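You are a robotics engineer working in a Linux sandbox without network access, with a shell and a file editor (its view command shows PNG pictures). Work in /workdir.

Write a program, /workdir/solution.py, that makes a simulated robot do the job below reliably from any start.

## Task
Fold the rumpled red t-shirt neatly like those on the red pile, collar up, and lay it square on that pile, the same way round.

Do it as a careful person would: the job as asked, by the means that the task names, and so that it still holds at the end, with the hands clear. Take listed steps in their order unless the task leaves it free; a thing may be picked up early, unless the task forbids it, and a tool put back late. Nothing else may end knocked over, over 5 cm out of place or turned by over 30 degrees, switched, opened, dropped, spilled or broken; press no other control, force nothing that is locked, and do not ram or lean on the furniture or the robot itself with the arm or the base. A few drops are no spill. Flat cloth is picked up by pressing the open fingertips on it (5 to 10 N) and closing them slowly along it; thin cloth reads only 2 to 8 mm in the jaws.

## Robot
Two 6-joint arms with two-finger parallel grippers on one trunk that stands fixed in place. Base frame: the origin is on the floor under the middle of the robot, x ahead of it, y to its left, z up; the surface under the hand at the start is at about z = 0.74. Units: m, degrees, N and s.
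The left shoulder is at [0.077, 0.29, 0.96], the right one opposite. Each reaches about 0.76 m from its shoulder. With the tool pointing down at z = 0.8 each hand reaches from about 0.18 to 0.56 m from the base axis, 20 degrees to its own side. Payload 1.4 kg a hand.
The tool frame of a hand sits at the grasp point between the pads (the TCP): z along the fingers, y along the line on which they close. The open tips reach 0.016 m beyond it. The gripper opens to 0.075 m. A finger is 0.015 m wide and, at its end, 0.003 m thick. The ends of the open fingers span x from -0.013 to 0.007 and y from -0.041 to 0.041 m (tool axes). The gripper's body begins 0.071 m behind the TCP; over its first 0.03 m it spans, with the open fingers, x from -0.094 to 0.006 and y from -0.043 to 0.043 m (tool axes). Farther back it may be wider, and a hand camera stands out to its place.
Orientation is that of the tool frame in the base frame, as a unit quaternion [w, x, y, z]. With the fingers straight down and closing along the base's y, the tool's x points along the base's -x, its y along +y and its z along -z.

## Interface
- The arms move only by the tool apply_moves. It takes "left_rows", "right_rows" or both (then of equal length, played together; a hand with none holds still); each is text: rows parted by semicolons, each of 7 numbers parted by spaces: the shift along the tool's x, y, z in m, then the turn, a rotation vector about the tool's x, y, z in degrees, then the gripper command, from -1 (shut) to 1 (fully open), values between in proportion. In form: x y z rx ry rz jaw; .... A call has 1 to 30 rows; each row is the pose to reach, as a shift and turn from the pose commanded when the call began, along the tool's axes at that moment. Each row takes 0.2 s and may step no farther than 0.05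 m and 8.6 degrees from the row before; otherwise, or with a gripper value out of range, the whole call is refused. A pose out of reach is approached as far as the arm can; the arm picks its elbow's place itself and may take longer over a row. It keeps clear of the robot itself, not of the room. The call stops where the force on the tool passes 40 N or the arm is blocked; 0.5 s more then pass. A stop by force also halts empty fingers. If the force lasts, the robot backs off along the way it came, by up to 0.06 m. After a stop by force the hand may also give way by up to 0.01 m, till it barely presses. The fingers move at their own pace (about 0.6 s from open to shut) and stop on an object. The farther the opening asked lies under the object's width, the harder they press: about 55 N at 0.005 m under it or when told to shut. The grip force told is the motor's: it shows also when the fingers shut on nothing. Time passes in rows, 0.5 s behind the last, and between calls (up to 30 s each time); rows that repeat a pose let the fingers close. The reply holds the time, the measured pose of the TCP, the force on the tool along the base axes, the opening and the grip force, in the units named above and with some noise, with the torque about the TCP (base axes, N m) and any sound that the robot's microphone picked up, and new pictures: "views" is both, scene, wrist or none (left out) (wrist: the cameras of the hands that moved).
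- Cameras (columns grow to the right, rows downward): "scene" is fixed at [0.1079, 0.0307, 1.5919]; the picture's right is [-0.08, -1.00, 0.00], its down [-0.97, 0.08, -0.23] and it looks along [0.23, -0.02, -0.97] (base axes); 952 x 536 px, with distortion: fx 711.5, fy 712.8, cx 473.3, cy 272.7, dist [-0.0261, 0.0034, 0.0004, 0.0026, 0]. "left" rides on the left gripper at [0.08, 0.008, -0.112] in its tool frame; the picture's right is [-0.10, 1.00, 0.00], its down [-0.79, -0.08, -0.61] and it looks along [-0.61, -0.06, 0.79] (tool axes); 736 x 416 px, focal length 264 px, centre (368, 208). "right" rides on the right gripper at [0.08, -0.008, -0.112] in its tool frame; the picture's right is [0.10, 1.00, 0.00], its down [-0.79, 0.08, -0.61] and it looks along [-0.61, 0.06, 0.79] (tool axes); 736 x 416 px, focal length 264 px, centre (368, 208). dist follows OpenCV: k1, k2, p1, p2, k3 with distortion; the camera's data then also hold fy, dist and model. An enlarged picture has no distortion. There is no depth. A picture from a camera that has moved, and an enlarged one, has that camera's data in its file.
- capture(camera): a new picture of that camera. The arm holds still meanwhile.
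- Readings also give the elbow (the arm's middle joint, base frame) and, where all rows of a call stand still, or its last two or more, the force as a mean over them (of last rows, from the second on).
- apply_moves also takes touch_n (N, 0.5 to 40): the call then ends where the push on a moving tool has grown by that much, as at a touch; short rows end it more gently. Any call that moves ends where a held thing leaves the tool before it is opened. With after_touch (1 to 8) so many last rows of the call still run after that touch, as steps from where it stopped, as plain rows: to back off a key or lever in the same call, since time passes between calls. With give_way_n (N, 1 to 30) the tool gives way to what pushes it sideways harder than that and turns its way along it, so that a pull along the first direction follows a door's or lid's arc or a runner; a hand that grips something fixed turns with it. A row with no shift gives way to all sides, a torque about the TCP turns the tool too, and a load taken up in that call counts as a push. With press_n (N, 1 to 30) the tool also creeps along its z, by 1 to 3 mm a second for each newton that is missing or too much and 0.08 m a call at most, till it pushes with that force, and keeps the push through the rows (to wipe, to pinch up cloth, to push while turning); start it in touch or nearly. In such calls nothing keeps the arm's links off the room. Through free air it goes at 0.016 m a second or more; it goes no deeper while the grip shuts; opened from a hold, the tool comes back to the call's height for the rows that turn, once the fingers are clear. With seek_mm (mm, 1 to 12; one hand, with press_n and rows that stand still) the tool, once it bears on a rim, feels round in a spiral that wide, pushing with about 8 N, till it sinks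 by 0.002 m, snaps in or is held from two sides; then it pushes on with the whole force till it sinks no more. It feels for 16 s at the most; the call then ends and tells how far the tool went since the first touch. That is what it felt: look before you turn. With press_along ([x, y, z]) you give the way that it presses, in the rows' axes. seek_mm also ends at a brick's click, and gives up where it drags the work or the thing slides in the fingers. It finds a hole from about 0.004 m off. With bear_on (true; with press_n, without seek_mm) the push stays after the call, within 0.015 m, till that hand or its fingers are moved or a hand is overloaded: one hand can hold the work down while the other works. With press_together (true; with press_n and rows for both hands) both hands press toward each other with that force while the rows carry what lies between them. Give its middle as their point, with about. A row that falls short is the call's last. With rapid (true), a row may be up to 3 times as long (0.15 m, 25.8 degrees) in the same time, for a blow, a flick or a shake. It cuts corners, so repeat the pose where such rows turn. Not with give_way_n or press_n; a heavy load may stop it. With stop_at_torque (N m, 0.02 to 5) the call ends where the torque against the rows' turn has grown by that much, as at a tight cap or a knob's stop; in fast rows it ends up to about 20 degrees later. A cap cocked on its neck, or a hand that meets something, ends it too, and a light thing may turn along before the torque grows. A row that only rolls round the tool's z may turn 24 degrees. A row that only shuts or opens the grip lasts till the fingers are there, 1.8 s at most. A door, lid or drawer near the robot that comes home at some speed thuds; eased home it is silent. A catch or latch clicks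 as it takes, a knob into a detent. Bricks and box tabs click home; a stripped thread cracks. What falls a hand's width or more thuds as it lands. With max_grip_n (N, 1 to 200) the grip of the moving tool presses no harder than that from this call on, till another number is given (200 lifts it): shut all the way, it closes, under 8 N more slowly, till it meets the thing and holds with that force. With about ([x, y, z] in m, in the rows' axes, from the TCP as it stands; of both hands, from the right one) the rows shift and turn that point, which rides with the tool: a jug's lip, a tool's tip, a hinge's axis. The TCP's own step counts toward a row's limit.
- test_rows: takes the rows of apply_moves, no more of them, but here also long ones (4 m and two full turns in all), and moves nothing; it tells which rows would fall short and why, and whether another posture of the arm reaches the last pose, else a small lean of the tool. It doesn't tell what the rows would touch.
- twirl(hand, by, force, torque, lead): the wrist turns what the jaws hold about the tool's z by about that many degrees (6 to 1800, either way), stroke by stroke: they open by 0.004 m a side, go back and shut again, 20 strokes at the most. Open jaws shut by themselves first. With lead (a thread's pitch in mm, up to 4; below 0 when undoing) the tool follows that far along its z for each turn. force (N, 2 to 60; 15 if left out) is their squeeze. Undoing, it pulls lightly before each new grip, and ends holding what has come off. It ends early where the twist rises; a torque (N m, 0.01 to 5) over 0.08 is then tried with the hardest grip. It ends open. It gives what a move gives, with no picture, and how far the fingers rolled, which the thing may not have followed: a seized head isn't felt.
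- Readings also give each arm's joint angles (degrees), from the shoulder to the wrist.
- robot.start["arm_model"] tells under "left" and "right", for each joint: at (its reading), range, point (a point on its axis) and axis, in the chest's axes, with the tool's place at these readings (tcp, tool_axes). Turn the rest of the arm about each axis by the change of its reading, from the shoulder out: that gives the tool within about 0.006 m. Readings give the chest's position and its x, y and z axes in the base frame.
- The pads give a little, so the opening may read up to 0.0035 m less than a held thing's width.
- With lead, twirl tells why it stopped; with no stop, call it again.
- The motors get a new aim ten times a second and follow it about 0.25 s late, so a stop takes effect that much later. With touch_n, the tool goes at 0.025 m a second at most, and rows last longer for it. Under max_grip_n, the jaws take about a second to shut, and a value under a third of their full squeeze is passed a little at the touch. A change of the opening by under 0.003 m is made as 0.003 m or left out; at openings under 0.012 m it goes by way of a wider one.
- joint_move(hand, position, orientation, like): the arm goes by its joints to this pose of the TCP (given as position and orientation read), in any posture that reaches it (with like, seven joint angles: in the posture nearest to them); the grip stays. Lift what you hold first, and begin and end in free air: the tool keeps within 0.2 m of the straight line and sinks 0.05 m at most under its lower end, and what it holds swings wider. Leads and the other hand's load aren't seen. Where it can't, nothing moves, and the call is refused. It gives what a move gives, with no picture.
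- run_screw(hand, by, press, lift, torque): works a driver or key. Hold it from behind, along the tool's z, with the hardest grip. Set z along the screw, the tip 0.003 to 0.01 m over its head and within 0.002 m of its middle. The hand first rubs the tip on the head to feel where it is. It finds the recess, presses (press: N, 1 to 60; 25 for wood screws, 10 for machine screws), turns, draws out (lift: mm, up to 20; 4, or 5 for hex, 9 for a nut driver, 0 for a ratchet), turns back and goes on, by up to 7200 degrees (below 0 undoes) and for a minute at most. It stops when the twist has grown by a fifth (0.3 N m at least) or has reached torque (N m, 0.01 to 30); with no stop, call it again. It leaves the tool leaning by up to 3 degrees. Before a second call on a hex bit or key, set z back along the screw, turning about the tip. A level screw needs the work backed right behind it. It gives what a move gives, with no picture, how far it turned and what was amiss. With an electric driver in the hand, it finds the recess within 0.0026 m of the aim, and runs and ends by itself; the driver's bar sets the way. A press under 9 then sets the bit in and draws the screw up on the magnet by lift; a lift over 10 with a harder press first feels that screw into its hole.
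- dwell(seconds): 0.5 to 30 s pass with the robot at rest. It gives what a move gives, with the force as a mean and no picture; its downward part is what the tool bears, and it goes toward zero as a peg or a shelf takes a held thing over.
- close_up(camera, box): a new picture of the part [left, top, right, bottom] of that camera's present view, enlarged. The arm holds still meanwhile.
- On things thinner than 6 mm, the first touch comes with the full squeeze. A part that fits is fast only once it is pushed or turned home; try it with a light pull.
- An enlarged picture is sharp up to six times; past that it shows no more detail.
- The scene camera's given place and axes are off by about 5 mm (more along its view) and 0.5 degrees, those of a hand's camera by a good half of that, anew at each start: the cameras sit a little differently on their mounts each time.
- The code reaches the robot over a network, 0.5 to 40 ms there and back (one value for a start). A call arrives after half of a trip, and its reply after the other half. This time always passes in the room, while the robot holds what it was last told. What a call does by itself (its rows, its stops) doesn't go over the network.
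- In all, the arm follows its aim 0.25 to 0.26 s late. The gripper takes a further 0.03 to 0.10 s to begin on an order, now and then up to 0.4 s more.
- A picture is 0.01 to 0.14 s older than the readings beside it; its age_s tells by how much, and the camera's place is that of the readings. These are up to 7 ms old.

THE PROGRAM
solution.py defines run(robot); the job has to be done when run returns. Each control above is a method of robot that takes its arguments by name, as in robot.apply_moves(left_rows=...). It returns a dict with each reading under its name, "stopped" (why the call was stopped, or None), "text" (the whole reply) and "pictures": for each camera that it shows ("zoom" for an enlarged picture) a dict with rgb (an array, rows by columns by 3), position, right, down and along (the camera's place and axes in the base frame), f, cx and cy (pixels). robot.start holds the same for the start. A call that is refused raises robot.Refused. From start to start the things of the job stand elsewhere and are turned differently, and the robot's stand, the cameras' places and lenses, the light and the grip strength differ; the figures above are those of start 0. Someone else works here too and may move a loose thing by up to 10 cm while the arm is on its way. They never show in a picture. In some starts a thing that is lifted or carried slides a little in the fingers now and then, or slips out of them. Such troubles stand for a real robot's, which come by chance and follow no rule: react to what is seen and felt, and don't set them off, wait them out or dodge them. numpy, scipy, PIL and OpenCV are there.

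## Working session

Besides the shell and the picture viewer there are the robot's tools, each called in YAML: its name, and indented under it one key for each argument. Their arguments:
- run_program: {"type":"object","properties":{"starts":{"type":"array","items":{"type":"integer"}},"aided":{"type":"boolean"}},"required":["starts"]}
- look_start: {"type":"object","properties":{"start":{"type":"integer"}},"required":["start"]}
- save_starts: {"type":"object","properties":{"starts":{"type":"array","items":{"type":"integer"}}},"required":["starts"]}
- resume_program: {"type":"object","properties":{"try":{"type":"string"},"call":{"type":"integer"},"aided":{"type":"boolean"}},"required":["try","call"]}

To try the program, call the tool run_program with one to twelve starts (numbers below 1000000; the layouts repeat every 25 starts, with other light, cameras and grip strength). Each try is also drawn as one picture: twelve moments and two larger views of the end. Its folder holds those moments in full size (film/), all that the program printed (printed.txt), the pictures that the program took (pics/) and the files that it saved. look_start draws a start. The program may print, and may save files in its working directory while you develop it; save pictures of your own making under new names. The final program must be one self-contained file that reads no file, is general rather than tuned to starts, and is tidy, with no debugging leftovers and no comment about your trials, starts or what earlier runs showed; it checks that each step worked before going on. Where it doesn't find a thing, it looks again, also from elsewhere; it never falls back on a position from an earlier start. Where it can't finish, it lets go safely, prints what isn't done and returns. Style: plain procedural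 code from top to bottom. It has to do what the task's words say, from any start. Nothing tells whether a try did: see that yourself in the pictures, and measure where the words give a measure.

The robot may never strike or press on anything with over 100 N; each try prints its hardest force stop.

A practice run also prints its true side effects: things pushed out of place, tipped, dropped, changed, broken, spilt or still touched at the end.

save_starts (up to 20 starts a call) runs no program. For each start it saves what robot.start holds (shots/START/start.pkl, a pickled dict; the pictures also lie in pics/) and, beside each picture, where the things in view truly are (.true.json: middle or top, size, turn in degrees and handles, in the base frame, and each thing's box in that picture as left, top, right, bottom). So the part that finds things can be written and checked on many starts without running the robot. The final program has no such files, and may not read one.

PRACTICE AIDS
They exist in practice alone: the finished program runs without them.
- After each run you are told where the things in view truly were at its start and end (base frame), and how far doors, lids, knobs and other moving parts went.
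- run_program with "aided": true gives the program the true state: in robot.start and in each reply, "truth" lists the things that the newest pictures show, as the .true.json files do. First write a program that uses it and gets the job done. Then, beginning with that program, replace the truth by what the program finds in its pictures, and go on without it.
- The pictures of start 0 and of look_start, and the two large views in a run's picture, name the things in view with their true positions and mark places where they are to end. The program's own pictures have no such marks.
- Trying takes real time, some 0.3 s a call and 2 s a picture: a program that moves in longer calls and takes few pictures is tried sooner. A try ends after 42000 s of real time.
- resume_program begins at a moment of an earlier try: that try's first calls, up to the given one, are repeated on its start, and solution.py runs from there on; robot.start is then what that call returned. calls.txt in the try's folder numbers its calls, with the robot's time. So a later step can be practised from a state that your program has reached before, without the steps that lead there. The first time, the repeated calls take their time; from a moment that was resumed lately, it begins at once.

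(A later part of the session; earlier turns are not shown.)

```bash
cd /workdir; cat src/a_head* src/b_arm* src/c_move*
```

```text
"""Folds the rumpled t-shirt like those on the pile and lays it on that pile.

The shirt is opened and smoothed by hanging it from both hands and drawing it onto the table: by its
cuffs, then by its hem. Hung from one fold line and laid down to and fro, it becomes a strip with
both sides turned under. Lifted across its middle, the strip doubles, and so it is laid on the pile.
Every step is chosen from a fresh look at the shirt, so a step that fails is made good.
"""
import cv2
import numpy as np
from scipy.spatial import cKDTree
from scipy.spatial.transform import Rotation

# The robot. A pose is: fingertip x, y, z, yaw, lean toward x, lean toward y, opening.
HANDS = ("left", "right")
SIDE = {"left": 1, "right": -1}
BASE = {"left": np.array([0.06, 0.3, 0.96]), "right": np.array([0.06, -0.3, 0.96])}
JOINT_LOW = np.array([-148, -88, 20, -88, 2, -118])
JOINT_HIGH = np.array([173, 118, 175, 88, 178, 118])
RADII = np.array([0.015, 0.035, 0.06, 0.025, 0.04, 0.04, 0.05, 0.045, 0.055, 0.065, 0.05])
TIP = 0.017
EMPTY_JAWS = 0.0012
HEM_LAYERS = 0.0021
TWO_LAYERS = 0.0028
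THREE_LAYERS = 0.0042
PARKS = {"left": (0.2, 0.56), "right": (0.14, -0.58)}
TURNS = np.arange(-3, 4) * 0.75
LEANS = np.array([(x, y) for x in range(-80, 81, 10) for y in range(-80, 81, 10) if np.hypot(x, y) < 87], float)

# The table and the shirts. Places on a shirt are reckoned from the hull of its printed boat.
TABLE = 0.74
TABLE_SIZE = np.array([0.55, 0.9])
PILE_TO_TABLE_MIDDLE = (0.06, 0.3)
PILE_HEIGHT = 0.042
FOLDED_SIZE = np.array([0.222, 0.182])
HALF_BODY = 0.157
STRIP_WIDTH = 0.164
SIDE_FOLD = 0.076
LAST_FOLD = -0.037
MOST_MISS = 0.025
MOST_STICKING_OUT = 0.015
HULL_TO_MIDDLE = 0.08
PRINT_AREA = 0.0036
MOST_ROUNDS = 36

# Ways to lay down cloth that hangs from both hands, reckoned from where the hands end: (toward the
# cloth, to the left). A path's places are: toward the cloth, height, and how much higher one hand is.
BY_CORNERS = {"span": 0.37, "path": [(0.325, 0.4, 0.04), (0.28, 0.32, 0.04), (0.1, 0.125, 0.02), (0, 0.03, -0.02)],
              "covers": [(-0.03, 0.2), (-0.01, -0.18), (0.1, -0.18), (0.22, 0.19), (0.22, -0.1), (0.35, 0)]}
BY_CUFFS = {"span": 0.42, "path": [(0.33, 0.36, 0), (0.31, 0.29, 0), (0.08, 0.09, 0), (0, 0.02, 0)],
            "covers": [(q, k * t) for q, t in ((-0.06, 0.05), (-0.04, 0.21), (0.05, 0.22), (0.17, 0.16), (0.3, 0.15)) for k in (1, -1)]}
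BY_HEM = {"span": 0.29, "path": [(0.435, 0.44, 0), (0.415, 0.395, 0), (0.21, 0.21, 0), (0.06, 0.06, 0), (0, 0.014, 0)],
          "covers": [(q, k * t) for q, t in ((0, 0.14), (0.12, 0.16), (0.25, 0.2), (0.35, 0.18), (0.4, 0.06)) for k in (1, -1)]}
BY_RIM = dict(BY_CUFFS, span=0.44, path=[(0.35, 0.43, 0), (0.33, 0.32, 0), (0.08, 0.09, 0), (0, 0.02, 0)])
BY_FOLD = {"span": 0.11, "path": [(0.21, 0.3, 0), (0.205, 0.19, 0), (0.03, 0.05, 0), (0, 0.02, 0)],
           "covers": [(q, t) for q in (-0.04, 0.09, 0.22) for t in (-0.13, 0.13)]}
TO_AND_FRO = {"span": 0.38, "path": [(-0.03, 0.335, 0), (-0.025, 0.293, 0), (0.116, 0.153, 0), (0.21, 0.141, 0),
                                     (0.146, 0.136, 0), (0.035, 0.045, 0), (0, 0.018, 0)],
              "covers": [(q, t) for q in (-0.025, 0.17) for t in np.linspace(-0.22, 0.22, 9)]}
ONTO_PILE = [(0.115, 0.275), (0.112, 0.228), (0.03, 0.168), (-0.052, 0.088), (-0.086, 0.054)]

# Charts are views from straight above, in which each cell holds what is seen there.
CELL = 0.002
GRID = np.stack(np.meshgrid(np.arange(0.1, 0.95, CELL), np.arange(-0.8, 0.8, CELL), indexing="ij"), -1)
UNSEEN, OTHER, BLUE, PALE, RED = range(5)

state = {}
import os, re, time, pickle  # dbg
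np.set_printoptions(precision=3, suppress=True, linewidth=200)  # dbg
T0 = time.time()  # dbg
def dbg(*a): print(f"[{time.time()-T0:.0f}|{state['reply'].get('time_s')}]", *a, file=open("log.txt", "a"))  # dbg
def which(): return int(re.search(r"start(\d+)", os.getcwd()).group(1))  # dbg
def V(name): return {**dict(redo=0), **VARIANTS.get(int(os.environ.get("VAR", which() // 100 % 10)), {})}[name]  # dbg
VARIANTS = {7: dict(redo=1)}  # dbg
def keep(name, **k): state["kept"] = state.get("kept", 0) + 1; pickle.dump(dict(k, state={a: b for a, b in state.items() if a not in ("robot", "last", "steps")}), open(f"k{state['kept']:02d}_{name}.pkl", "wb"))  # dbg


# ---------------------------------------------------------------- plane geometry

def unit(v):
    v = np.asarray(v, float)
    return v / (length(v)[..., None] + 1e-12)


def length(v):
    return np.sqrt(np.einsum("...i,...i", v, v))


def way(angle):
    return np.stack([np.cos(np.radians(angle)), np.sin(np.radians(angle))], -1)


def heading(v):
    return np.degrees(np.arctan2(v[..., 1], v[..., 0]))


def wrap(angle, period=360):
    return (angle + period / 2) % period - period / 2


def into(frame, points):
    """Points as (ahead, to the left) in a frame, which is (x, y, heading)."""
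    return (points - frame[:2]) @ way([frame[2], frame[2] + 90]).T


def out_of(frame, points):
    return frame[:2] + np.asarray(points) @ way([frame[2], frame[2] + 90])


def ahead_of(frame, by):
    return np.r_[out_of(frame, [by, 0]), frame[2]]


def inside(frame, size, points):
    """How far the points lie inside the rectangle of that size around the frame."""
    margins = size / 2 - np.abs(into(frame, points))
    return np.minimum(margins[..., 0], margins[..., 1])


def bearing(hand, point):
    return heading(point[..., :2] - BASE[hand][:2])


# ---------------------------------------------------------------- the arms' postures

def tool_axes(poses):
    angles = np.radians(np.atleast_2d(poses)[:, 3:6])
    zero = np.zeros(len(angles))
    lean = Rotation.from_rotvec(np.c_[angles[:, 2], -angles[:, 1], zero])
    yaw = Rotation.from_rotvec(np.c_[zero, zero, angles[:, 0]])
    return lean.as_matrix() @ yaw.as_matrix() * [-1, 1, -1]


def measured(hand):
    reply = state["reply"]
    axes = Rotation.from_quat(np.roll(reply[hand + "_orientation"], -1)).as_matrix()
    lean = unit(axes[:2, 2]) * np.degrees(np.arccos(np.clip(-axes[2, 2], -1, 1)))
    pose = np.r_[reply[hand + "_position"] + TIP * axes[:, 2], 0, lean, reply[hand + "_width"]]
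    yaw = -heading((tool_axes(pose)[0].T @ axes)[:, 0])
    pose[3] = bearing(hand, pose) + wrap(yaw - bearing(hand, pose))
    return pose


def arm_shape(hand, poses):
    """The room left in the joints, as a length, and the centres of balls that cover hand and arm."""
    poses = np.atleast_2d(poses)
    axes, tip, up = tool_axes(poses), poses[:, :3], np.array([0, 0, 1.0])
    wrist = tip - axes @ [0.044, 0, 0.1665 + TIP]
    out = unit((wrist - BASE[hand]) * [1, 1, 0])
    across = np.cross(up, out)
    pitch = np.arctan2((axes[:, :, 2] * out).sum(1), axes[:, 2, 2]) % (2 * np.pi)
    link = out * np.sin(pitch)[:, None] + up * np.cos(pitch)[:, None]
    motor = np.cross(link, across)
    shoulder, knuckle = BASE[hand] + 0.02 * out, wrist - 0.0738 * link
    span = length(knuckle - shoulder)
    bend = np.arccos(np.clip((span**2 - 0.264**2 - 0.2522**2) / (2 * 0.264 * 0.2522), -1, 1))
    swing = np.arctan2(((knuckle - shoulder) * out).sum(1), knuckle[:, 2] - shoulder[:, 2])
    swing -= np.arctan2(0.2522 * np.sin(bend), 0.264 + 0.2522 * np.cos(bend))
    elbow = shoulder + 0.264 * (out * np.sin(swing)[:, None] + up * np.cos(swing)[:, None])
    roll = np.arctan2(-(axes[:, :, 1] * motor).sum(1), -(axes[:, :, 0] * motor).sum(1))
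    joints = np.degrees(np.c_[-SIDE[hand] * np.arctan2(out[:, 1], out[:, 0]), swing, bend + 0.24,
                              pitch - swing - bend - 0.24, np.arccos((axes[:, :, 2] * across).sum(1)), roll])
    slack = np.minimum(np.minimum(joints - JOINT_LOW, JOINT_HIGH - joints).min(1) / 500, 0.512 - span)
    balls = [tip + axes @ p for p in ([0, 0, -0.015], [-0.02, 0, -0.06], [-0.044, 0, -0.105], [0.08, 0, -0.133])]
    balls += [wrist, wrist + 0.062 * motor] + [knuckle + k * (elbow - knuckle) for k in (0, 0.33, 0.66, 1)]
    return slack, np.stack(balls + [(elbow + shoulder) / 2], 1)


def from_wall(points):
    """How far points lie before the wall behind the table. Till the table is found, the arms stay near."""
    if "table" not in state:
        return 0.62 - points[..., 0]
    return TABLE_SIZE[0] / 2 - (points[..., :2] - state["table"][:2]) @ way(state["table"][2])


def clearance(hand, poses):
    """How far each pose is from a joint's end, the wall, the table, the pile and the robot's own body."""
    slack, balls = arm_shape(hand, poses)
    wall = from_wall(balls) - RADII - 0.015
    trunk = length(np.maximum(np.abs(balls) - [0.163, 0.42, 0.85], 0)) - RADII
    table = balls[:, 2:, 2] - TABLE - RADII[2:] * 0.8
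    if "pile" in state:
        beside = np.maximum(-inside(state["pile"], FOLDED_SIZE, balls[:, 2:, :2] - state["offset"]), 0)
        table = np.minimum(table, np.hypot(beside, balls[:, 2:, 2] - TABLE - PILE_HEIGHT) - RADII[2:])
    posts = balls[:, :6, None] - list(BASE.values())
    posts[..., 2] = np.maximum(posts[..., 2] - 0.2, 0)
    posts = length(posts).min(2) - RADII[:6] - 0.055
    return np.minimum(slack, np.concatenate([wall, trunk, table, posts], 1).min(1))


def arms_apart(left, right):
    """The gaps between two arms, given as their balls."""
    return (length(left[..., :, None, :] - right[..., None, :, :]) - RADII - RADII[:, None]).min((-2, -1))


def leaned(hand, poses, room=0.004):
    """The poses, each with the least further lean that makes it reachable."""
    further = np.arange(-60, 96, 5.0)
    tries = np.repeat(poses[:, None], len(further), 1)
    tries[..., 4:6] += further[:, None] * way(bearing(hand, poses))[:, None]
    found = clearance(hand, tries.reshape(-1, 7)).reshape(len(poses), -1)
    return tries[np.arange(len(poses)), np.argmax(np.minimum(found, room) - np.abs(further) * 2e-5, 1)]


def postures(hand, wish, level, before, give):
    """Poses at the wished fingertip place, with their costs. Level ones set both fingertips down at once.

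    However a hand leans, its jaws are to close across the wished yaw, give or take so many degrees.
    """
    usual = bearing(hand, wish) if before is None else before[hand][3]
    wish = np.r_[wish[:3], usual + wrap(wish[3] - usual), wish[4:]]
    yaws = wish[3] + give * TURNS
    leans = np.arange(-35, 41, 5.0)[:, None] * way(yaws)[:, None] if level else np.tile(LEANS, (len(yaws), 1, 1))
    poses = np.tile(wish, (*leans.shape[:2], 1))
    poses[..., 3], poses[..., 4:6] = yaws[:, None], leans
    poses = poses.reshape(-1, 7)
    cost = length((poses - wish)[:, 3:6] / [give, 35, 35]) ** 2
    askew = poses[:, 3] - heading(poses[:, 4:6])
    roll = wrap(heading(way(askew) * np.c_[np.cos(np.radians(length(poses[:, 4:6]))), np.ones(len(poses))]) - askew)
    poses[:, 3] += roll
    cost += (roll / 40) ** 2 + np.maximum(0.015 - clearance(hand, poses), 0) * 1500
    cost += np.maximum(np.abs(poses[:, 3] - bearing(hand, wish)) - 120, 0)
    if before is not None:
        cost += length((poses - before[hand])[:, 4:6] / 70) ** 2
    best = np.argsort(cost)[:70]
    return poses[best], cost[best]


def stance(wishes, level=False, before=None, give=20):
    """Reachable poses for one hand or both, as like the wished ones as may be, and how awkward they are."""
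    found = {hand: postures(hand, wish, level, before, give) for hand, wish in wishes.items()}
    if len(found) == 1:
        return {hand: poses[0] for hand, (poses, _) in found.items()}, min(cost[0] for _, cost in found.values())
    (left, left_cost), (right, right_cost) = found["left"], found["right"]
    gap = arms_apart(arm_shape("left", left)[1][:, None], arm_shape("right", right)[1])
    cost = left_cost[:, None] + right_cost + np.maximum(0.015 - gap, 0) * 1500
    i, j = np.unravel_index(np.argmin(cost), cost.shape)
    return {"left": left[i], "right": right[j]}, cost[i, j]


def stances(all_wishes, give=20):
    """The legs of a move through these wishes, with postures that follow smoothly on one another."""
    legs = [present()]
    for wishes in all_wishes:
        legs.append(dict(stance(wishes, before=legs[-1], give=give)[0], step=0.04))
    return legs[1:]


# ---------------------------------------------------------------- moving

def play(paths, rapid=False):
    """Sends the hands along their paths, a pose a row. Tells whether they got to the end."""
    for hand, path in paths.items():  # dbg
        if clearance(hand, path).min() < 0: dbg("!! tight", hand, path[clearance(hand, path).argmin()], clearance(hand, path).min().round(3))  # dbg
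    if least_gap(paths) < 0.003: dbg("!! arms", least_gap(paths).round(3))  # dbg
    for first in range(0, len(next(iter(paths.values()))), 30):
        rows = {}
        for hand, path in paths.items():
            part = np.vstack([state[hand], path[first:first + 30]])
            axes = tool_axes(part)
            tcp = part[:, :3] - TIP * axes[:, :, 2]
            turn = np.degrees(Rotation.from_matrix(axes[0].T @ axes).as_rotvec())
            numbers = np.c_[(tcp - tcp[0]) @ axes[0], turn, np.clip(part[:, 6] / 0.0375 - 1, -1, 1)]
            rows[hand + "_rows"] = ";".join(" ".join(f"{v:.5f}" for v in row) for row in numbers[1:])
        try:
            reply = state["reply"] = state["robot"].apply_moves(rapid=rapid, **rows)
        except state["robot"].Refused as refusal:
            print("A move was refused:", refusal)
            return False
        cut_short = reply["stopped"] or "out of reach" in reply["text"] or "now the measured one" in reply["text"]
        for hand, path in paths.items():
            end = path[first:first + 30][-1]
            state[hand] = np.r_[measured(hand)[:6], state[hand][6]] if cut_short else end
        dbg("   ", *[f"|{h[0]} {measured(h)[:3]} {measured(h)[3:6].round()} e={((measured(h) - state[h])[:3] * 1000).round()} F={reply[h + '_contact_force']} w={reply[h + '_width']}" for h in paths], [l for l in reply["text"].split("\n") if l and not l.startswith(("time_s", "left_", "right_", "chest", "left joints", "right joints"))] or "")  # dbg
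        if cut_short:
            return False
    return True


def route(legs):
    """Cuts legs into rows. A leg maps hands to their next poses, and may give the "step" of a row."""
    paths = {hand: [state[hand]] for hand in HANDS if any(hand in leg for leg in legs)}
    limits = []
    for leg in legs:
        step = leg.get("step", 0.044)
        turn = 7.5 * max(step / 0.044, 1)
        ways = {hand: leg.get(hand, path[-1]) - path[-1] for hand, path in paths.items()}
        count = int(max(max(length(w[:3]) / step, length(w[3:6]) / turn) for w in ways.values()) + 0.99) or 1
        limits += [1.1 * turn] * count
        for hand, path in paths.items():
            path.extend(leaned(hand, path[-1] + np.outer(np.arange(1, count + 1) / count, ways[hand])))
    turns = [Rotation.from_matrix(tool_axes(path)) for path in paths.values()]
    parts = (np.degrees(np.max([(t[:-1].inv() * t[1:]).magnitude() for t in turns], 0)) // limits + 1).astype(int)
    times = np.concatenate([k + np.arange(1, n + 1) / n for k, n in enumerate(parts)])
    return {hand: np.stack([np.interp(times, np.arange(len(path)), column) for column in np.transpose(path)], 1)
            for hand, path in paths.items()}


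def least_gap(paths):
    return arms_apart(*[arm_shape(hand, paths.get(hand, state[hand]))[1] for hand in HANDS]).min()


def move(*legs):
    return play(route(legs))


def pose_at(point, height, yaw, opening=0.0, lean=(0, 0)):
    """A pose over a place on the charts, which lie a little off from where the hands reckon they are."""
    if inside(state["pile"], FOLDED_SIZE, point) > -0.03 and height > 0:
        height = max(height, PILE_HEIGHT + 0.012)
    point = point - max(0.035 - from_wall(point), 0) * way(state["table"][2])
    return np.r_[point + state["offset"], TABLE + height, yaw, lean, opening]


def raised(poses, by, opening=None):
    return {hand: np.r_[p[:2], p[2] + by, p[3:6], p[6] if opening is None else opening] for hand, p in poses.items()}


def present(hands=HANDS):
    return {hand: state[hand] for hand in hands}


def travel(goals, first=()):
    """Swings empty hands round their shoulders to the goals, clear above all that lies on the table."""
    legs = [{} for _ in range(4)]
    for hand, goal in goals.items():
        ends = np.array([first[-1].get(hand, state[hand]) if first else state[hand], goal])
        radii, angles = length(ends[:, :2] - BASE[hand][:2]), bearing(hand, ends)
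        far = length(ends[1, :2] - ends[0, :2]) > 0.06
        for leg, share, least in zip(legs, (0, 0.33, 0.67, 1), (0.1, 0.15, 0.15, 0.1)):
            blend = np.array([1 - share, share])
            leg[hand] = blend @ ends
            leg[hand][:3] = *(BASE[hand][:2] + blend @ radii * way(blend @ angles)), max(leg[hand][2], TABLE + least * far)
    found = []
    for order in ([HANDS], [["left"], ["right"]], [["right"], ["left"]])[:2 * len(goals) - 1]:
        swing = [dict({h: leg[h] for h in hands if h in leg}, step=0.075) for hands in order for leg in legs]
        found.append(route([*first, *swing, goals]))
        if least_gap(found[-1]) > 0.003:
            break
    return play(max(found, key=lambda paths: round(least_gap(paths), 3)), rapid=True)


def unwind(hand, goal):
    """Brings an arm that is caught in a wrong posture to the goal by its joints."""
    robot, axes = state["robot"], tool_axes(goal)[0]
    try:
        state["reply"] = robot.joint_move(hand=hand, position=(goal[:3] - TIP * axes[:, 2]).tolist(), like=list(robot.start[hand + "_joint angles"]),
                                          orientation=np.roll(Rotation.from_matrix(axes).as_quat(), 1).tolist())
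        dbg("!! unwound", hand, measured(hand), goal, state["reply"]["text"])  # dbg
        state[hand] = np.r_[(measured(hand) if state["reply"]["stopped"] else goal)[:6], state[hand][6]]
    except robot.Refused as refusal:
        print("A move was refused:", refusal)


def park(first=()):
    """Takes both arms out of the scene camera's view of the table."""
    goals = {}
    for hand in HANDS:
        place = np.array(PARKS[hand])
        if length(state[hand][:2] - place) > 0.02:
            roll = np.clip(state[hand][3] - bearing(hand, place), -70, 70)
            goals[hand] = np.r_[place, TABLE + 0.22, bearing(hand, place) + roll, 0, 0, 0.035]
    if goals and not travel(goals, first):
        for hand, goal in goals.items():
            if not travel({hand: goal}):
                unwind(hand, goal)
    for hand in goals:
        if length((measured(hand) - state[hand])[:6] / [1, 1, 1, 300, 300, 300]) > 0.02:
            dbg("!! resync", hand, measured(hand) - state[hand])  # dbg
            state[hand] = np.r_[measured(hand)[:6], state[hand][6]]


def let_go():
    """Opens the fingers a little where they are, draws them out of the cloth and parks the arms."""
    shut = present([hand for hand in HANDS if state[hand][6] == 0])
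    legs = [raised(shut, by, 0.028) for by in (0.003, 0.006, 0.055) if shut]
    for hand in shut:
        legs[-1][hand][:2] -= 0.04 * tool_axes(shut[hand])[0, :2, 2]
    park(legs)


def holds(hand):
    return state[hand][6] == 0 and EMPTY_JAWS < state["reply"][hand + "_width"] < 0.02


def pinch(goals, force):
    """Presses the open fingertips on the cloth at the goals and shuts them along it. Gives the heights of the touches."""
    lags = {hand: (measured(hand) - state[hand])[2] for hand in goals}
    lags = {hand: lag - np.clip(lag, -0.002, 0.002) for hand, lag in lags.items()}
    if not move(raised(goals, 0.024), dict(raised(goals, 0.002), step=0.0075)):
        return {}
    for _ in range(6):
        pushes = {h: state["reply"][h + "_contact_force"][2] + 1500 * ((measured(h) - state[h])[2] - lags[h]) for h in goals}
        deeper = {h: state[h] - np.eye(7)[2] * np.clip((force - pushes[h]) / 2500, 0.002, 0.005) for h in goals if pushes[h] < force}
        if not deeper or not move(deeper):
            break
    heights = {hand: measured(hand)[2] - TABLE for hand in goals}
    shut = raised(present(goals), -0.001, 0)
    for pose in shut.values():
        pose[:2] -= 0.002 * way(pose[3])
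    move(shut, shut, raised(shut, 0.002))
    if any(state["reply"][hand + "_width"] > 0.009 for hand in goals):
        move(raised(present(goals), 0, 0))
    return heights


def between(left, right):
    """The true way from the right fingertips to the left ones, given the hands' poses."""
    return (left - right)[:3] - state["bias"]["left"] + state["bias"]["right"]


def tauten(most):
    """Draws the hands apart till the cloth between them holds them back, and gives their distance."""
    while True:
        across, span = between(state["left"], state["right"]), length(between(*map(measured, HANDS)))
        apart = {hand: state[hand] + np.r_[SIDE[hand] * 0.01 * unit(across), 0, 0, 0, 0] for hand in HANDS}
        apart = {hand: pose for hand, pose in apart.items() if from_wall(pose[:2] - state["offset"]) > 0.03}
        if length(across) - span > 0.009 or length(across) > most or not apart or not move(apart):
            return span
```

```bash
cd /workdir; cat src/d_see* src/e_find*
```

```text
# ---------------------------------------------------------------- pictures

def disc(radius):
    return cv2.getStructuringElement(cv2.MORPH_ELLIPSE, (2 * radius + 1, 2 * radius + 1))


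def grown(mask, radius):
    return cv2.dilate(mask.astype(np.uint8), disc(radius)) > 0


def shrunk(mask, radius):
    return cv2.erode(mask.astype(np.uint8), disc(radius), borderValue=0) > 0


def patches(mask, least_area):
    """The connected parts of a chart's mask with their holes filled, the largest first."""
    borders = cv2.findContours(mask.astype(np.uint8), cv2.RETR_EXTERNAL, cv2.CHAIN_APPROX_SIMPLE)[0]
    borders = sorted((b for b in borders if cv2.contourArea(b) * CELL**2 > least_area), key=cv2.contourArea)
    return [cv2.fillPoly(np.zeros(mask.shape, np.uint8), [b], 1) > 0 for b in borders[::-1]]


def area(mask):
    return np.count_nonzero(mask) * CELL**2


def value_at(chart, points):
    cells = np.clip(np.rint((points - GRID[0, 0]) / CELL).astype(int), 0, np.array(chart.shape) - 1)
    return chart[cells[..., 0], cells[..., 1]]


def camera_axes(picture):
    return np.array([picture["right"], picture["down"], picture["along"]])


def project(picture, points):
    """The column, row and depth at which points appear in a picture."""
    x, y, depth = np.moveaxis(((points - picture["position"]) @ camera_axes(picture).T).astype(np.float32), -1, 0)
    x, y = (np.clip(v / np.maximum(depth, 1e-4), -2, 2) for v in (x, y))
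    k1, k2, p1, p2, k3 = picture.get("dist", np.zeros(5))
    r = x * x + y * y
    gain = 1 + r * (k1 + r * (k2 + r * k3))
    x, y = x * gain + 2 * p1 * x * y + p2 * (r + 2 * x * x), y * gain + p1 * (r + 2 * y * y) + 2 * p2 * x * y
    return picture["f"] * x + picture["cx"], picture.get("fy", picture["f"]) * y + picture["cy"], depth


def from_above(picture, image, height):
    """An image of the picture's size, charted as if all in it lay at that height over the table."""
    columns, rows, _ = project(picture, np.dstack([GRID, np.full(GRID.shape[:2], TABLE + height)]))
    return cv2.remap(image, columns.astype(np.float32), rows.astype(np.float32), cv2.INTER_NEAREST)


def behind_gripper(column, row, opening):
    """By how many pixels a place in a hand's picture lies within the outline of its own gripper."""
    halves = np.array([-150, 14, 52, 90, 160]) + opening * np.array([-900, 950, 1350, 1700, 700])
    return np.minimum(np.interp(row, [0, 160, 225, 285, 310], halves) - np.abs(column - 368), row - 160)


def sort_colours(picture, camera):
    """What each pixel shows. The shirt's front is red; its back and its sleeves are pale."""
    red, green, blue = np.moveaxis(np.log(cv2.GaussianBlur(picture["rgb"].astype(np.float32), (0, 0), 1) + 4), -1, 0)
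    redness = red - green - 0.55 * (green - blue)
    kinds = np.full(red.shape, OTHER, np.uint8)
    cloth = redness > 0.2 + np.maximum(green - blue - 0.4, 0) + 0.5 * np.maximum(3.4 - red, 0)
    if cloth.any():
        kinds[cloth] = PALE
        level = np.percentile(redness[cloth], 70)
        level = max(level, 0.85 * state["first red"].setdefault(camera, level))
        kinds[cloth & (cv2.blur(redness, (3, 3)) > 0.72 * level)] = RED
    kinds[blue - green > 0.03] = BLUE
    for hand in HANDS:
        if hand == camera:
            kinds[behind_gripper(*np.indices(kinds.shape)[::-1], state["reply"][hand + "_width"]) > 0] = UNSEEN
            continue
        for column, row, depth, radius in zip(*project(picture, arm_shape(hand, measured(hand))[1][0]), RADII):
            if depth > 0.08:
                cv2.circle(kinds, (int(column), int(row)), int(picture["f"] * (radius + 0.012) / depth), UNSEEN, -1)
    return kinds


def take_picture(camera):
    picture = dict(state["robot"].capture(camera=camera)["pictures"][camera])
    picture["kinds"] = sort_colours(picture, camera)
    if camera == "scene": state["scene"] = {k: v for k, v in picture.items() if k not in ("rgb", "kinds")}  # dbg
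    state["last"] = picture  # dbg
    return picture


def chart_of(picture, height=0.006):
    return from_above(picture, picture["kinds"], height)


def overlook(hand, frame, size):
    """A pose from which the hand's camera sees a rectangle on the table, from as nearly above it as it can."""
    place, view, focal = state["mounts"][hand]
    leans = LEANS[length(LEANS) < 65]
    yaws = bearing(hand, frame) + np.arange(-105, 106, 15)
    poses = np.array([(0, 0, 0, yaw, *lean, 0) for yaw in yaws for lean in leans])
    axes = tool_axes(poses)
    marks = out_of(frame, [size * (i, j) for i in np.linspace(-0.5, 0.5, 5) for j in np.linspace(-0.5, 0.5, 5)])
    found = []
    for back, height in ((0, 0.42), (0.07, 0.42), (0.14, 0.4), (0.21, 0.38)):
        eye = np.r_[out_of(frame, [-back, 0]), TABLE + height]
        x, y, depth = np.moveaxis((np.c_[marks, np.full(len(marks), TABLE + 0.04)] - eye) @ axes @ view.T, -1, 0)
        column, row = 368 + focal * x / np.maximum(depth, 0.01), 208 + focal * y / np.maximum(depth, 0.01)
        free = np.min([-behind_gripper(column, row, 0), row, 416 - row, 350 - np.abs(column - 368)], (0, 2))
        poses[:, :3] = eye - axes @ place
        cost = np.maximum(22 - free, 0) / 5 + np.maximum(0.015 - clearance(hand, poses), 0) * 2000 + back * 15
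        cost += length(poses[:, 4:6]) / 60 + np.abs(poses[:, 3] - state[hand][3]) / 200
        found.append((cost.min(), poses[cost.argmin()].copy()))
    return min(found, key=lambda f: f[0])[1]


def edges(mask, seen):
    """The (row, column) places along a mask's edge where both sides are seen, and the way outward at each."""
    soft = cv2.GaussianBlur(mask.astype(np.float32), (0, 0), 1.2)
    at = np.nonzero((soft > 0.5) & ~shrunk(soft > 0.5, 1) & shrunk(seen, 5))
    outward = -unit(np.stack([slope[at] for slope in np.gradient(soft)], -1))
    return np.stack(at, -1) + outward / 2, outward


def corrected(picture, tip, error):
    """A hand's picture with its camera turned about the fingertips and shifted."""
    turn = Rotation.from_rotvec(error[3:]).as_matrix()
    axes = {name: turn @ picture[name] for name in ("right", "down", "along")}
    return dict(picture, position=tip + turn @ (picture["position"] - tip) + error[:3], **axes)


def landing(picture, pixels):
    """Where the rays through (row, column) places meet cloth that lies on the table."""
    slopes = (pixels[:, ::-1] - [picture["cx"], picture["cy"]]) / picture["f"]
    rays = np.c_[slopes, np.ones(len(slopes))] @ camera_axes(picture)
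    return picture["position"][:2] + rays[:, :2] * (picture["position"][2] - TABLE - 0.006) / np.maximum(-rays[:, 2:], 0.01)


def by_pile(picture, points, margin):
    """Whether places on the table lie at the pile, or behind it as the picture sees them."""
    eye = picture["position"]
    on_sight_line = points + (eye[:2] - points) * PILE_HEIGHT / (eye[2] - TABLE)
    return inside(state["pile"], FOLDED_SIZE, np.array([points, on_sight_line])).max(0) > -margin


def register(hand, picture, chart):
    """Fits the cloth's edges in a hand's picture to the chart: the hand's error, and the share of edges that fit."""
    cells, normals = edges(chart >= PALE, chart != UNSEEN)
    marks = GRID[0, 0] + cells * CELL
    cloth, light = picture["kinds"] >= PALE, cv2.blur(picture["rgb"][..., 0], (5, 5))
    dark = shrunk(~cloth & (light < 0.33 * np.percentile(light, 95)), 6)
    pixels, outward = edges(cloth & grown(shrunk(cloth, 6), 12), (picture["kinds"] != UNSEEN) & ~grown(dark, 6))
    tip, eye = measured(hand)[:3], picture["position"]
    spots = landing(picture, pixels)
    steep = length(spots - eye[:2]) < 2.5 * (eye[2] - TABLE)
    free = ~by_pile(picture, spots - state["offset"], 0.03) & (inside(state["table"], TABLE_SIZE, spots) > 0)
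    chosen = np.flatnonzero(steep & free)[::2]
    expected, spread = np.r_[-state["offset"], 0, 0, 0, 0], np.array([state["doubt"]] * 2 + [0.004] + [0.05] * 3)
    if len(chosen) < 30 or len(marks) < 30:
        return expected, 0
    pixels, outward, error = pixels[chosen], outward[chosen], expected
    tree = cKDTree(np.c_[marks, 0.02 * normals])
    for gate in np.geomspace(0.03, 0.004, 14):
        spots = landing(corrected(picture, tip, error), pixels)
        steps = landing(corrected(picture, tip, error), pixels + outward) - spots
        nearest = tree.query(np.c_[spots, 0.02 * unit(steps)])[1]
        normal, miss = normals[nearest], spots - marks[nearest]
        charted = value_at(chart, spots) != UNSEEN
        slant = np.abs((normal * (spots - eye[:2])).sum(1)) / (eye[2] - TABLE)
        weight = charted * np.sqrt(np.minimum(length(steps), 0.002) / 0.01) / (0.0015 + 0.004 * slant + 0.01 * length(spots - tip[:2]))
        weight /= 1 + (length(miss) / gate) ** 2
        moved = [landing(corrected(picture, tip, error + 1e-4 * e), pixels) - spots for e in np.eye(6)]
        slopes = (np.array(moved) * normal).sum(-1).T / 1e-4
        system = np.vstack([slopes * weight[:, None], np.diag(1 / spread)])
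        wanted = np.r_[-(miss * normal).sum(1) * weight, (expected - error) / spread]
        error = error + np.linalg.lstsq(system, wanted, rcond=None)[0]
    return error, np.count_nonzero(charted & (length(miss) < 0.005 + 0.006 * slant)) / max(np.count_nonzero(charted), 30)


# ---------------------------------------------------------------- the pile and the table

def find_print(chart, garment):
    """The frame of the boat on a garment, at its hull and headed for the collar, and how much of it shows."""
    hulls = patches(garment & (chart == BLUE), 0.0003)
    if not hulls:
        return None, 0
    hull = GRID[hulls[0]]
    white = GRID[garment & (chart == OTHER)] - hull.mean(0)
    white = white[length(white) < 0.09]
    if len(white) < 150:
        return None, 0
    up = np.linalg.eigh(np.cov(hull.T))[1][:, 0]
    up *= np.sign(up @ white.mean(0))
    return np.r_[hull.mean(0), heading(up)], (len(hull) + len(white)) * CELL**2 / PRINT_AREA


def find_pile(picture):
    """The frame of the pile's top shirt as a picture shows it, or None."""
    chart = chart_of(picture, PILE_HEIGHT)
    near = length(GRID - state["pile"][:2]) < 0.22 if "pile" in state else True
    for patch in patches((chart >= PALE) & near, 0.012):
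        boat, shown = find_print(chart, patch)
        if shown > 0.75 and area(patch) < 0.055:
            return ahead_of(boat, HULL_TO_MIDDLE)
    return None


def follow_pile(scene):
    """Notes where the pile is now, if the scene picture shows it."""
    pile = find_pile(scene)
    if pile is not None and length((pile - state["pile"]) / [1, 1, 200]) < 0.14:
        state["pile"] = pile


def feel_for_pile():
    """Looks at the pile's print from just above it, and gives its middle as the hands reckon places."""
    pile = state["pile"]
    middle = pile[:2] + state["offset"]
    for _ in range(3):
        wish = np.r_[middle - 0.035 * way(pile[2]), TABLE + PILE_HEIGHT + 0.045, pile[2], 0, 0, 0]
        travel(stance({"right": wish})[0])
        chart = chart_of(take_picture("right"), PILE_HEIGHT)
        hulls = patches((chart == BLUE) & (length(GRID - middle + HULL_TO_MIDDLE * way(pile[2])) < 0.1), 0.0002)
        if not hulls:
            break
        guess, middle = middle, GRID[hulls[0]].mean(0) + HULL_TO_MIDDLE * way(pile[2])
        dbg("pile felt", guess, middle, area(hulls[0]), (chart[grown(hulls[0], 2)] == UNSEEN).any())  # dbg
        if not (chart[grown(hulls[0], 2)] == UNSEEN).any():
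            break
    return middle


def search_pile(scene):
    """Looks with the hands' cameras at places beside the shirt that the scene camera misses."""
    chart = chart_of(scene)
    cloth = patches(chart >= PALE, 0.012)
    centre = GRID[cloth[0] if cloth else chart != UNSEEN].mean(0)
    places = [centre + reach * way(angle) for angle, reach in ((-90, 0.3), (0, 0), (-45, 0.3), (90, 0.3), (45, 0.3))]
    for place in sorted(places, key=lambda p: (chart[length(GRID - p) < 0.16] != UNSEEN).all()):
        hand = "left" if place[1] > 0.1 else "right"
        travel({hand: overlook(hand, np.r_[place, bearing(hand, place)], np.array([0.26, 0.3]))})
        pile = find_pile(take_picture(hand))
        dbg("search", place, pile)  # dbg
        if pile is not None:
            return pile
        park()
    return None


def find_table(scene, guess):
    """Fits the table's outline, which is brighter than what surrounds it, near a guess."""
    bright = np.log(cv2.GaussianBlur(scene["rgb"].astype(np.float32), (0, 0), 1.5)[..., :2].mean(-1) + 20)
    chart = chart_of(scene, 0)
    usable = shrunk((chart != UNSEEN) & (chart != RED), 6) & ((GRID[..., 0] > 0.235) | (np.abs(GRID[..., 1]) > 0.52))
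    slopes = np.stack(np.gradient(from_above(scene, bright, 0)), -1)
    usable &= length(slopes) > 0.008
    places, slopes = GRID[usable], slopes[usable] / np.maximum(length(slopes[usable]), 0.03)[:, None]
    shifts = np.arange(-0.14, 0.14, 0.004)
    found = []
    for angle in guess[2] + np.arange(-9, 9.1, 0.5):
        frame = np.r_[guess[:2], angle]
        at, rise = into(frame, places), slopes @ way([angle, angle + 90]).T
        score, shift = 0, np.zeros(2)
        for axis in (0, 1):
            votes = -60 * np.abs(shifts[1:] - 0.002)
            for side in (1, -1):
                weights = np.maximum(-side * rise[:, axis] - np.abs(rise[:, 1 - axis]), 0)
                weights *= np.abs(at[:, 1 - axis]) < TABLE_SIZE[1 - axis] / 2
                counts = np.histogram(at[:, axis] - side * TABLE_SIZE[axis] / 2, shifts, weights=weights)[0]
                votes = votes + np.convolve(counts, [0.25, 0.5, 0.25], "same")
            score, shift[axis] = score + votes.max(), shifts[votes.argmax()] + 0.002
        found.append((score, np.r_[out_of(frame, shift), angle]))
    return max(found, key=lambda f: f[0])[1]


def survey():
    """Finds the pile and the table that it lies on."""
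    park()
    scene = take_picture("scene")
    pile = seen_from_above = find_pile(scene)
    if pile is None:
        pile = search_pile(scene)
    if pile is None:
        return False
    state["pile"] = pile
    state["table"] = find_table(scene, np.r_[out_of(pile, PILE_TO_TABLE_MIDDLE), pile[2]])
    if seen_from_above is None:
        pile[2] = state["table"][2]
        pile[:2] = feel_for_pile()
        state["table"] = find_table(scene, np.r_[out_of(pile, PILE_TO_TABLE_MIDDLE), pile[2]])
    in_view = from_above(scene, np.ones(scene["kinds"].shape, np.uint8), 0)
    state["in view"] = CELL * (cv2.distanceTransform(in_view, cv2.DIST_L2, 3) - cv2.distanceTransform(1 - in_view, cv2.DIST_L2, 3))
    dbg("pile", pile, "table", state["table"], into(state["table"], pile[:2]))  # dbg
    return True


# ---------------------------------------------------------------- the shirt

def chart_beside_pile(picture):
    """A chart of the table in which the pile, and what it hides, counts as unseen."""
    return np.where(by_pile(picture, GRID, 0.012), UNSEEN, chart_of(picture))


def look():
    """Charts the shirt with the arms out of the way. A hand's camera adds what the scene camera misses."""
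    park()
    scene = take_picture("scene")
    if not state["covered"]:
        follow_pile(scene)
    chart = chart_beside_pile(scene)
    on_table = inside(state["table"], TABLE_SIZE, GRID)
    for looks in range(3):
        found = patches(grown(shrunk((chart >= BLUE) & (on_table > -0.02), 1), 1) & grown(chart >= PALE, 8), 0.012)
        hidden = (chart == UNSEEN) & (on_table > 0.01) & (inside(state["pile"], FOLDED_SIZE, GRID) < -0.05)
        missing = GRID[hidden & grown(found[0], 2)] if found else GRID[shrunk(hidden, 25) & (GRID[..., 0] > 0.2)]
        if len(missing) < 50 or looks == 2:
            break
        place = missing[length(missing - missing[0]) < 0.35].mean(0)
        hand = "left" if place[1] > 0 else "right"
        travel({hand: overlook(hand, np.r_[place, bearing(hand, place)], np.array([0.22, 0.22]))})
        picture = take_picture(hand)
        error, fit = register(hand, picture, chart)
        dbg("filled in", hand, place, error[:3], np.degrees(error[3:]).round(1), round(fit, 2))  # dbg
        chart = np.where(chart == UNSEEN, chart_beside_pile(corrected(picture, measured(hand)[:3], error)), chart)
    keep("look", chart=chart, mask=found[0] if found else None)  # dbg
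    return describe(chart, found[0]) if found else None


def section(places, axis, at):
    """Where places begin and end along the line on which the coordinate of that axis has this value."""
    on_line = places[np.abs(places[:, axis] - at) < 0.003, 1 - axis]
    return np.array([on_line.min() - 0.001, on_line.max() + 0.001]) if len(on_line) else np.zeros(2)


def describe(chart, mask):
    """The shirt's outline and pale parts. Where its front shows, also its frame: the hull, the way to the neck."""
    pale = [GRID[patch] for patch in patches(grown(shrunk(mask & (chart == PALE), 2), 2), 0.0002)]
    shirt = {"chart": chart, "mask": mask, "points": GRID[mask], "pale": pale, "frame": None, "neck": None}
    boat, shown = find_print(chart, mask)
    if shown < 0.45:
        boat, shown = find_print(chart, patches(shrunk(grown(mask, 16), 16) | mask, 0)[0])
    if shown < 0.45:
        return shirt
    necks = [part for part in pale if length(into(boat, part.mean(0)) - [0.16, 0]) < 0.05 and len(part) < 1000]
    if necks:
        shirt["neck"] = necks[0].mean(0)
        shirt["pale"] = [part for part in pale if part is not necks[0]]
    return dict(shirt, frame=boat)


def sections_in_view(shirt, frame, stations):
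    """Those of the distances ahead at which both rims of the shirt are seen, and where the rims lie there."""
    places = into(frame, shirt["points"])
    rims = np.array([section(places, 0, at) for at in stations])
    outside = out_of(frame, np.dstack([np.c_[stations, stations], rims + [-0.005, 0.005]]))
    seen = (value_at(shirt["chart"], outside) != UNSEEN).all(1)
    return (stations[seen], rims[seen]) if seen.sum() > 2 else (stations, rims)


def straightened(shirt, stations):
    """A frame along the middle of the shirt's outline at these distances ahead of the hull, and the shirt in it."""
    frame = shirt["frame"]
    for _ in range(2):
        seen, rims = sections_in_view(shirt, frame, stations)
        slope, aside = np.polyfit(seen, rims.mean(1), 1)
        frame = np.r_[out_of(frame, [0, aside]), frame[2] + np.degrees(np.arctan(slope))]
    return frame, into(frame, shirt["points"])
```

```bash
cd /workdir; cat src/f_plan*
```

```text
# ---------------------------------------------------------------- where to lay the shirt

def lack(room, scale=0.012):
    """A cost that is small where there is room to spare and grows fast where it is lacking."""
    return (1.5 * np.logaddexp(0, -room / scale)) ** 2


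def reach_cost(hand, points, height=0.0, yaw=None):
    """How hard it is to get the fingertips to places. With a yaw, they are to pinch there."""
    radius = length(points - BASE[hand][:2])
    cost = lack(radius - 0.14 - 0.15 * height) + lack(points[..., 0] - 0.205)
    if yaw is None:
        return cost + lack(0.755 - np.hypot(radius, TABLE + height - BASE[hand][2])) + lack(from_wall(points) - 0.005)
    askew = np.abs(wrap(yaw - bearing(hand, points), 180))
    cost += np.min([(turn / 25) ** 2 + lack(0.535 + 0.125 * np.cos(np.radians(askew - turn)) - radius) for turn in (0, 15, 30, 45)], 0)
    cost += lack(-inside(state["pile"], FOLDED_SIZE, points) - 0.035) + lack(inside(state["table"], TABLE_SIZE, points) - 0.015)
    return cost + lack(from_wall(points) - 0.07 - 0.05 * np.abs(np.sin(np.radians(yaw - state["table"][2]))))


def pair_cost(left, right, height=0.0, yaw=None):
    """The same for both hands, each of which has to stay on its own side of the other's arm."""
    cost, crossed = 0, True
    for hand, own, other in (("left", left, right), ("right", right, left)):
        along, between = unit(own - BASE[hand][:2]), other - own
        aside = SIDE[hand] * (along[..., 1] * between[..., 0] - along[..., 0] * between[..., 1])
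        beyond = np.maximum((along * between).sum(-1), 0)
        cost = cost + reach_cost(hand, own, height, yaw) + lack(np.hypot(aside, beyond) - np.minimum(0.15, 0.7 * length(between)))
        crossed = crossed & (aside < 0)
    return cost + 100 * crossed


def frame_between(points):
    """The frame midway between the hands' places that has the left one to its left."""
    return np.r_[(points["left"][:2] + points["right"][:2]) / 2, wrap(heading(points["left"] - points["right"]) - 90)]


def berth():
    """Where the pile has to lie for the left hand to reach its far edge: where it is, or farther to the left."""
    pile, shifts = state["pile"], np.arange(0, 0.26, 0.01)
    corners = out_of(pile, np.c_[np.full(len(shifts), ONTO_PILE[0][0]), shifts + 0.05])
    radii = length(corners - BASE["left"][:2])
    return np.r_[out_of(pile, [0, shifts[np.argmin(np.abs(radii - 0.74))] * (radii[0] > 0.783)]), pile[2]]


def plan(points, lay, side, next_grips, upper="left"):
    """Where to end a lay begun at the places, so that the shirt lies free, in view and in reach for a next grip, and the cost."""
    start, held = frame_between(points), length((points["left"] - points["right"])[:2])
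    frames = np.mgrid[0.21:0.74:0.015, -0.36:0.5:0.02, -97.5:98:7.5].reshape(3, -1).T
    frames = frames[inside(state["table"], TABLE_SIZE, frames[:, :2]) > 0]
    ahead, aside = side * way(frames[:, 2]), way(frames[:, 2] + 90)
    turn = np.abs(wrap(frames[:, 2] - start[2]))
    cost = (turn / 90) ** 2 + lack(100 - turn, 8)
    for toward, height, _ in (lay["path"][0], max(lay["path"][1:]), lay["path"][-1]):
        middle = frames[:, :2] + toward * ahead
        spans = (held, min(held + 0.1, lay["span"])) if lay is BY_RIM else [lay["span"]]
        cost += np.max([pair_cost(middle + span / 2 * aside, middle - span / 2 * aside, height) for span in spans], 0)
    frames, ahead, aside, cost = (values[cost < cost.min() + 25] for values in (frames, ahead, aside, cost))
    places = [frames[:, :2] + toward * ahead + left * aside for toward, left in lay["covers"]]
    middle = np.mean(places, 0)
    cost += (length(middle - state["table"][:2]) / 0.25) ** 2
    pile = state["pile"]
    if lay is TO_AND_FRO:
        pile = berth()
        collar = frames[:, 2] + 90 * SIDE[upper]
        askew, roll = np.abs(wrap(collar - pile[2])), np.abs(wrap(collar - 90 - bearing("right", middle)))
        cost += (askew / 40) ** 2 + lack(112 - askew, 5) + np.minimum(((roll - 108) / 12) ** 2, 3)
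        cost += lack(0.56 - length(middle + 0.12 * way(collar - 90) - BASE["right"][:2]))
    for place in places:
        on_pile = np.maximum(*inside(pile, FOLDED_SIZE, np.array([place, (place + middle) / 2])))
        cost += np.minimum(lack(-on_pile - 0.015), 5 + 250 * np.maximum(on_pile, 0) if lay in (BY_CORNERS, BY_CUFFS, BY_RIM) else 60)
        cost += lack(from_wall(place) - 0.01)
        cost += 0.3 * lack(inside(state["table"], TABLE_SIZE, place)) + 0.03 * lack(value_at(state["in view"], place), 0.03)
    choices = []
    for grips in next_grips:
        left, right = (frames[:, :2] + toward * ahead + left * aside for toward, left in grips[:2])
        choices.append(1.5 * pair_cost(left, right, 0, frames[:, 2] + side * grips[2]))
    cost += np.min(choices, 0) if choices else 0
    dbg("plan", start, "->", frames[cost.argmin()], "side", side, "cost", cost.min().round(1))  # dbg
    return frames[cost.argmin()], cost.min()


def assign(pairs, yaw=None):
    """Of pairs of places, the easiest to pinch, shared out among the hands, and its cost."""
    choices = [dict(zip(HANDS, pair[::order])) for pair in pairs for order in (1, -1)]
    costs = [pair_cost(c["left"], c["right"], 0, frame_between(c)[2] if yaw is None else yaw) for c in choices]
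    return choices[int(np.argmin(costs))], min(costs)


# ---------------------------------------------------------------- taking the shirt up and laying it down

def grip_stance(points, yaw, opening, later, give=20, inward=(0, 0), floor=0):
    """Pinching poses at the places, each hand that way round which also suits the later (frame, height, span)s, and their cost."""
    middle = np.mean(list(points.values()), 0)
    leans = {hand: lean * unit(middle - points[hand]) for hand, lean in zip(points, inward)}
    found = []
    for flips in np.ndindex(*[2] * len(points)):
        yaws = {hand: yaw + 180 * flip for hand, flip in zip(points, flips)}
        goals, strain = stance({h: pose_at(points[h], floor, yaws[h], opening, leans[h]) for h in points}, level=True, give=give)
        cost = strain
        for frame, height, span in later if strain < 80 else ():
            twists = {hand: yaws[hand] - frame_between(points)[2] for hand in HANDS}
            cost += 0.5 * min(stance(side_by_side(frame, height, span, twists), give=give)[1], 60)
        found.append((cost + 100 * (strain >= 80), strain, goals))
    cost, strain, goals = min(found, key=lambda f: f[0])
    dbg("stance", {h: g[3:6].round() for h, g in goals.items()}, [(round(float(f[0])), round(float(f[1]))) for f in found])  # dbg
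    return goals if strain < 55 else None, cost


def aim(chart, points, goals):
    """Hovers over the goals and corrects their places and tilts by the hands' own pictures. Fails if the shirt has been moved."""
    hovers = {hand: pose_at(points[hand], 0.06, goal[3], goal[6]) for hand, goal in goals.items()}
    if len(hovers) == 2:
        across = points["left"] - points["right"]
        for hand in HANDS:
            hovers[hand][:2] += SIDE[hand] * max(0.11 - length(across) / 2, 0) * unit(across)
    if not travel(stance(hovers)[0]):
        return False
    offsets = {}
    for hand in goals:
        picture = take_picture(hand)
        error, fit = register(hand, picture, chart)
        keep("aim", hand=hand, picture=picture, chart=chart, point=points[hand])  # dbg
        dbg("register", hand, "offset", -error[:3], np.degrees(error[3:]).round(1), "fit", round(fit, 2))  # dbg
        if fit > 0.55 and length(error[:2] + state["offset"]) < 0.05:
            offsets[hand] = -error[:2]
            yaw = goals[hand][3]
            goals[hand][4:6] -= np.clip(0.8 * np.degrees(error[3:5]) @ way(yaw), -4, 4) * way(yaw + 90)
    state["misfits"] = 0 if offsets else state["misfits"] + 1
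    if offsets:
        state["offset"] = state["offset"] + np.clip(np.mean(list(offsets.values()), 0) - state["offset"], -state["doubt"], state["doubt"])
        state["doubt"] = max(0.7 * state["doubt"], 0.006)
    for hand, goal in goals.items():
        state["bias"][hand][:2] = np.clip(offsets.get(hand, state["offset"]) - state["offset"], -0.015, 0.015)
        goal[:2] = points[hand] + state["offset"] + state["bias"][hand][:2] - 0.00015 * goal[4:6]
    return state["misfits"] != 1


def gather(goals, middle, needs):
    """Pinches till each hand holds the thickness of cloth that it needs.

    After a miss, a hand tries nearer to the cloth's middle. Hands that are in each other's way try farther apart.
    """
    hands = list(goals)
    move(raised(goals, 0.05))
    for tries_left in (2, 1, 0):
        heights = pinch(goals, 16 if max(needs.values()) > TWO_LAYERS else 10)
        if not heights:
            for hand, goal in goals.items():
                goal[:2] += 0.007 * SIDE[hand] * unit((state["left"] - state["right"])[:2])
            continue
        for hand, height in heights.items():
            state["bias"][hand][2] = np.clip(1.4 * (height - 0.004), -0.01, 0.014) if height < 0.025 else 0
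        move(raised(goals, 0.025, 0))
        goals = {h: goals[h] for h in goals if not holds(h) or state["reply"][h + "_width"] < needs[h]}
        if not goals or not tries_left:
            break
        for hand, goal in goals.items():
            goal[:2] += 0.007 * (not holds(hand)) * unit(middle - goal[:2])
            goal[6] = min(goal[6] + 0.01, 0.06)
        move(raised(goals, 0.012, 0), raised(goals, 0.018, 0.03), raised(goals, 0.026))
    return all(map(holds, hands))


def grasp(shirt, points, goals, **needs):
    """Takes the shirt at the places, and tells whether the hands hold it."""
    if goals is None or not (aim(shirt["chart"], points, goals) or any(map(holds, HANDS))):
        return False
    return gather(goals, shirt["points"].mean(0), {hand: needs.get(hand, EMPTY_JAWS) for hand in goals})


def side_by_side(frame, height, span, twists, rise=0.0):
    """Wished poses for hands that hold cloth on either side of a frame, the left one higher by the rise.

    Each hand makes up for its own bias, as it was seen and felt at its last pinch.
    """
    wishes = {}
    for hand, side in SIDE.items():
        wishes[hand] = pose_at(out_of(frame, [0, side * span / 2]), height + side * rise / 2, frame[2] + twists[hand])
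        wishes[hand][:3] += state["bias"][hand]
    return wishes


def hold():
    """The frame between the hands, their distance and their yaws in that frame."""
    points = {hand: state[hand][:2] - state["offset"] - state["bias"][hand][:2] for hand in HANDS}
    frame = frame_between(points)
    return frame, length(points["left"] - points["right"]), {hand: state[hand][3] - frame[2] for hand in HANDS}


def along(path, end, side, span, twists):
    """The legs of a move along a lay's path."""
    return stances(side_by_side(ahead_of(end, side * toward), height, span, twists, rise) for toward, height, rise in path)


def hang_and_lay(lay, end, side):
    """Lifts the shirt till it hangs taut between the hands, and draws it onto the table along the lay's path."""
    start, span, twists = hold()
    toward, height, rise = lay["path"][0]
    top = ahead_of(end, side * toward)
    span = max(span, 0.335) if lay is BY_CORNERS else span + 0.01 * (lay is TO_AND_FRO)
    halfway = start + np.r_[(top - start)[:2], wrap(top[2] - start[2])] / 2
    wishes = [side_by_side(halfway, 0.58 * height, span, twists), side_by_side(top, height, span, twists, rise)]
    if move(*stances(wishes)) and all(map(holds, HANDS)):
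        span = tauten(min(lay["span"], span + 0.1) if lay is BY_RIM else lay["span"] + 0.01 * (lay is not BY_CORNERS))
    legs = along(lay["path"], end, side, span, twists)
    legs[:0] = legs[:1] * 3
    for skipped in (0, 4, -2, -1):
        if not any(map(holds, HANDS)) or move(*legs[skipped:]) or state["left"][2] < TABLE + 0.06:
            break


def relay(shirt, points, yaw, opening, lay, side, end, **needs):
    """Takes the shirt up at two places and lays it down anew. Tells whether the hands could get to them."""
    later = [(ahead_of(end, side * toward), height, lay["span"]) for toward, height, _ in (lay["path"][0], lay["path"][-1])]
    goals = grip_stance(points, yaw, opening, later)[0]
    if goals is None:
        return False
    if lay is TO_AND_FRO:
        # Fingers that lean across the fold line clamp the cloth behind their tips.
        points = {hand: points[hand] + 0.0005 * (goals[hand][4:6] @ way(yaw + 90)) * way(yaw + 90) for hand in HANDS}
    if grasp(shirt, points, goals, **needs):
        hang_and_lay(lay, end, side)
    let_go()
    return True


def trailing_side(points, shirt):
    """On which side of the line between the hands most of the shirt lies: 1 beyond it, -1 before it."""
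    return 1 if into(frame_between(points), shirt["points"].mean(0))[0] > 0 else -1
```

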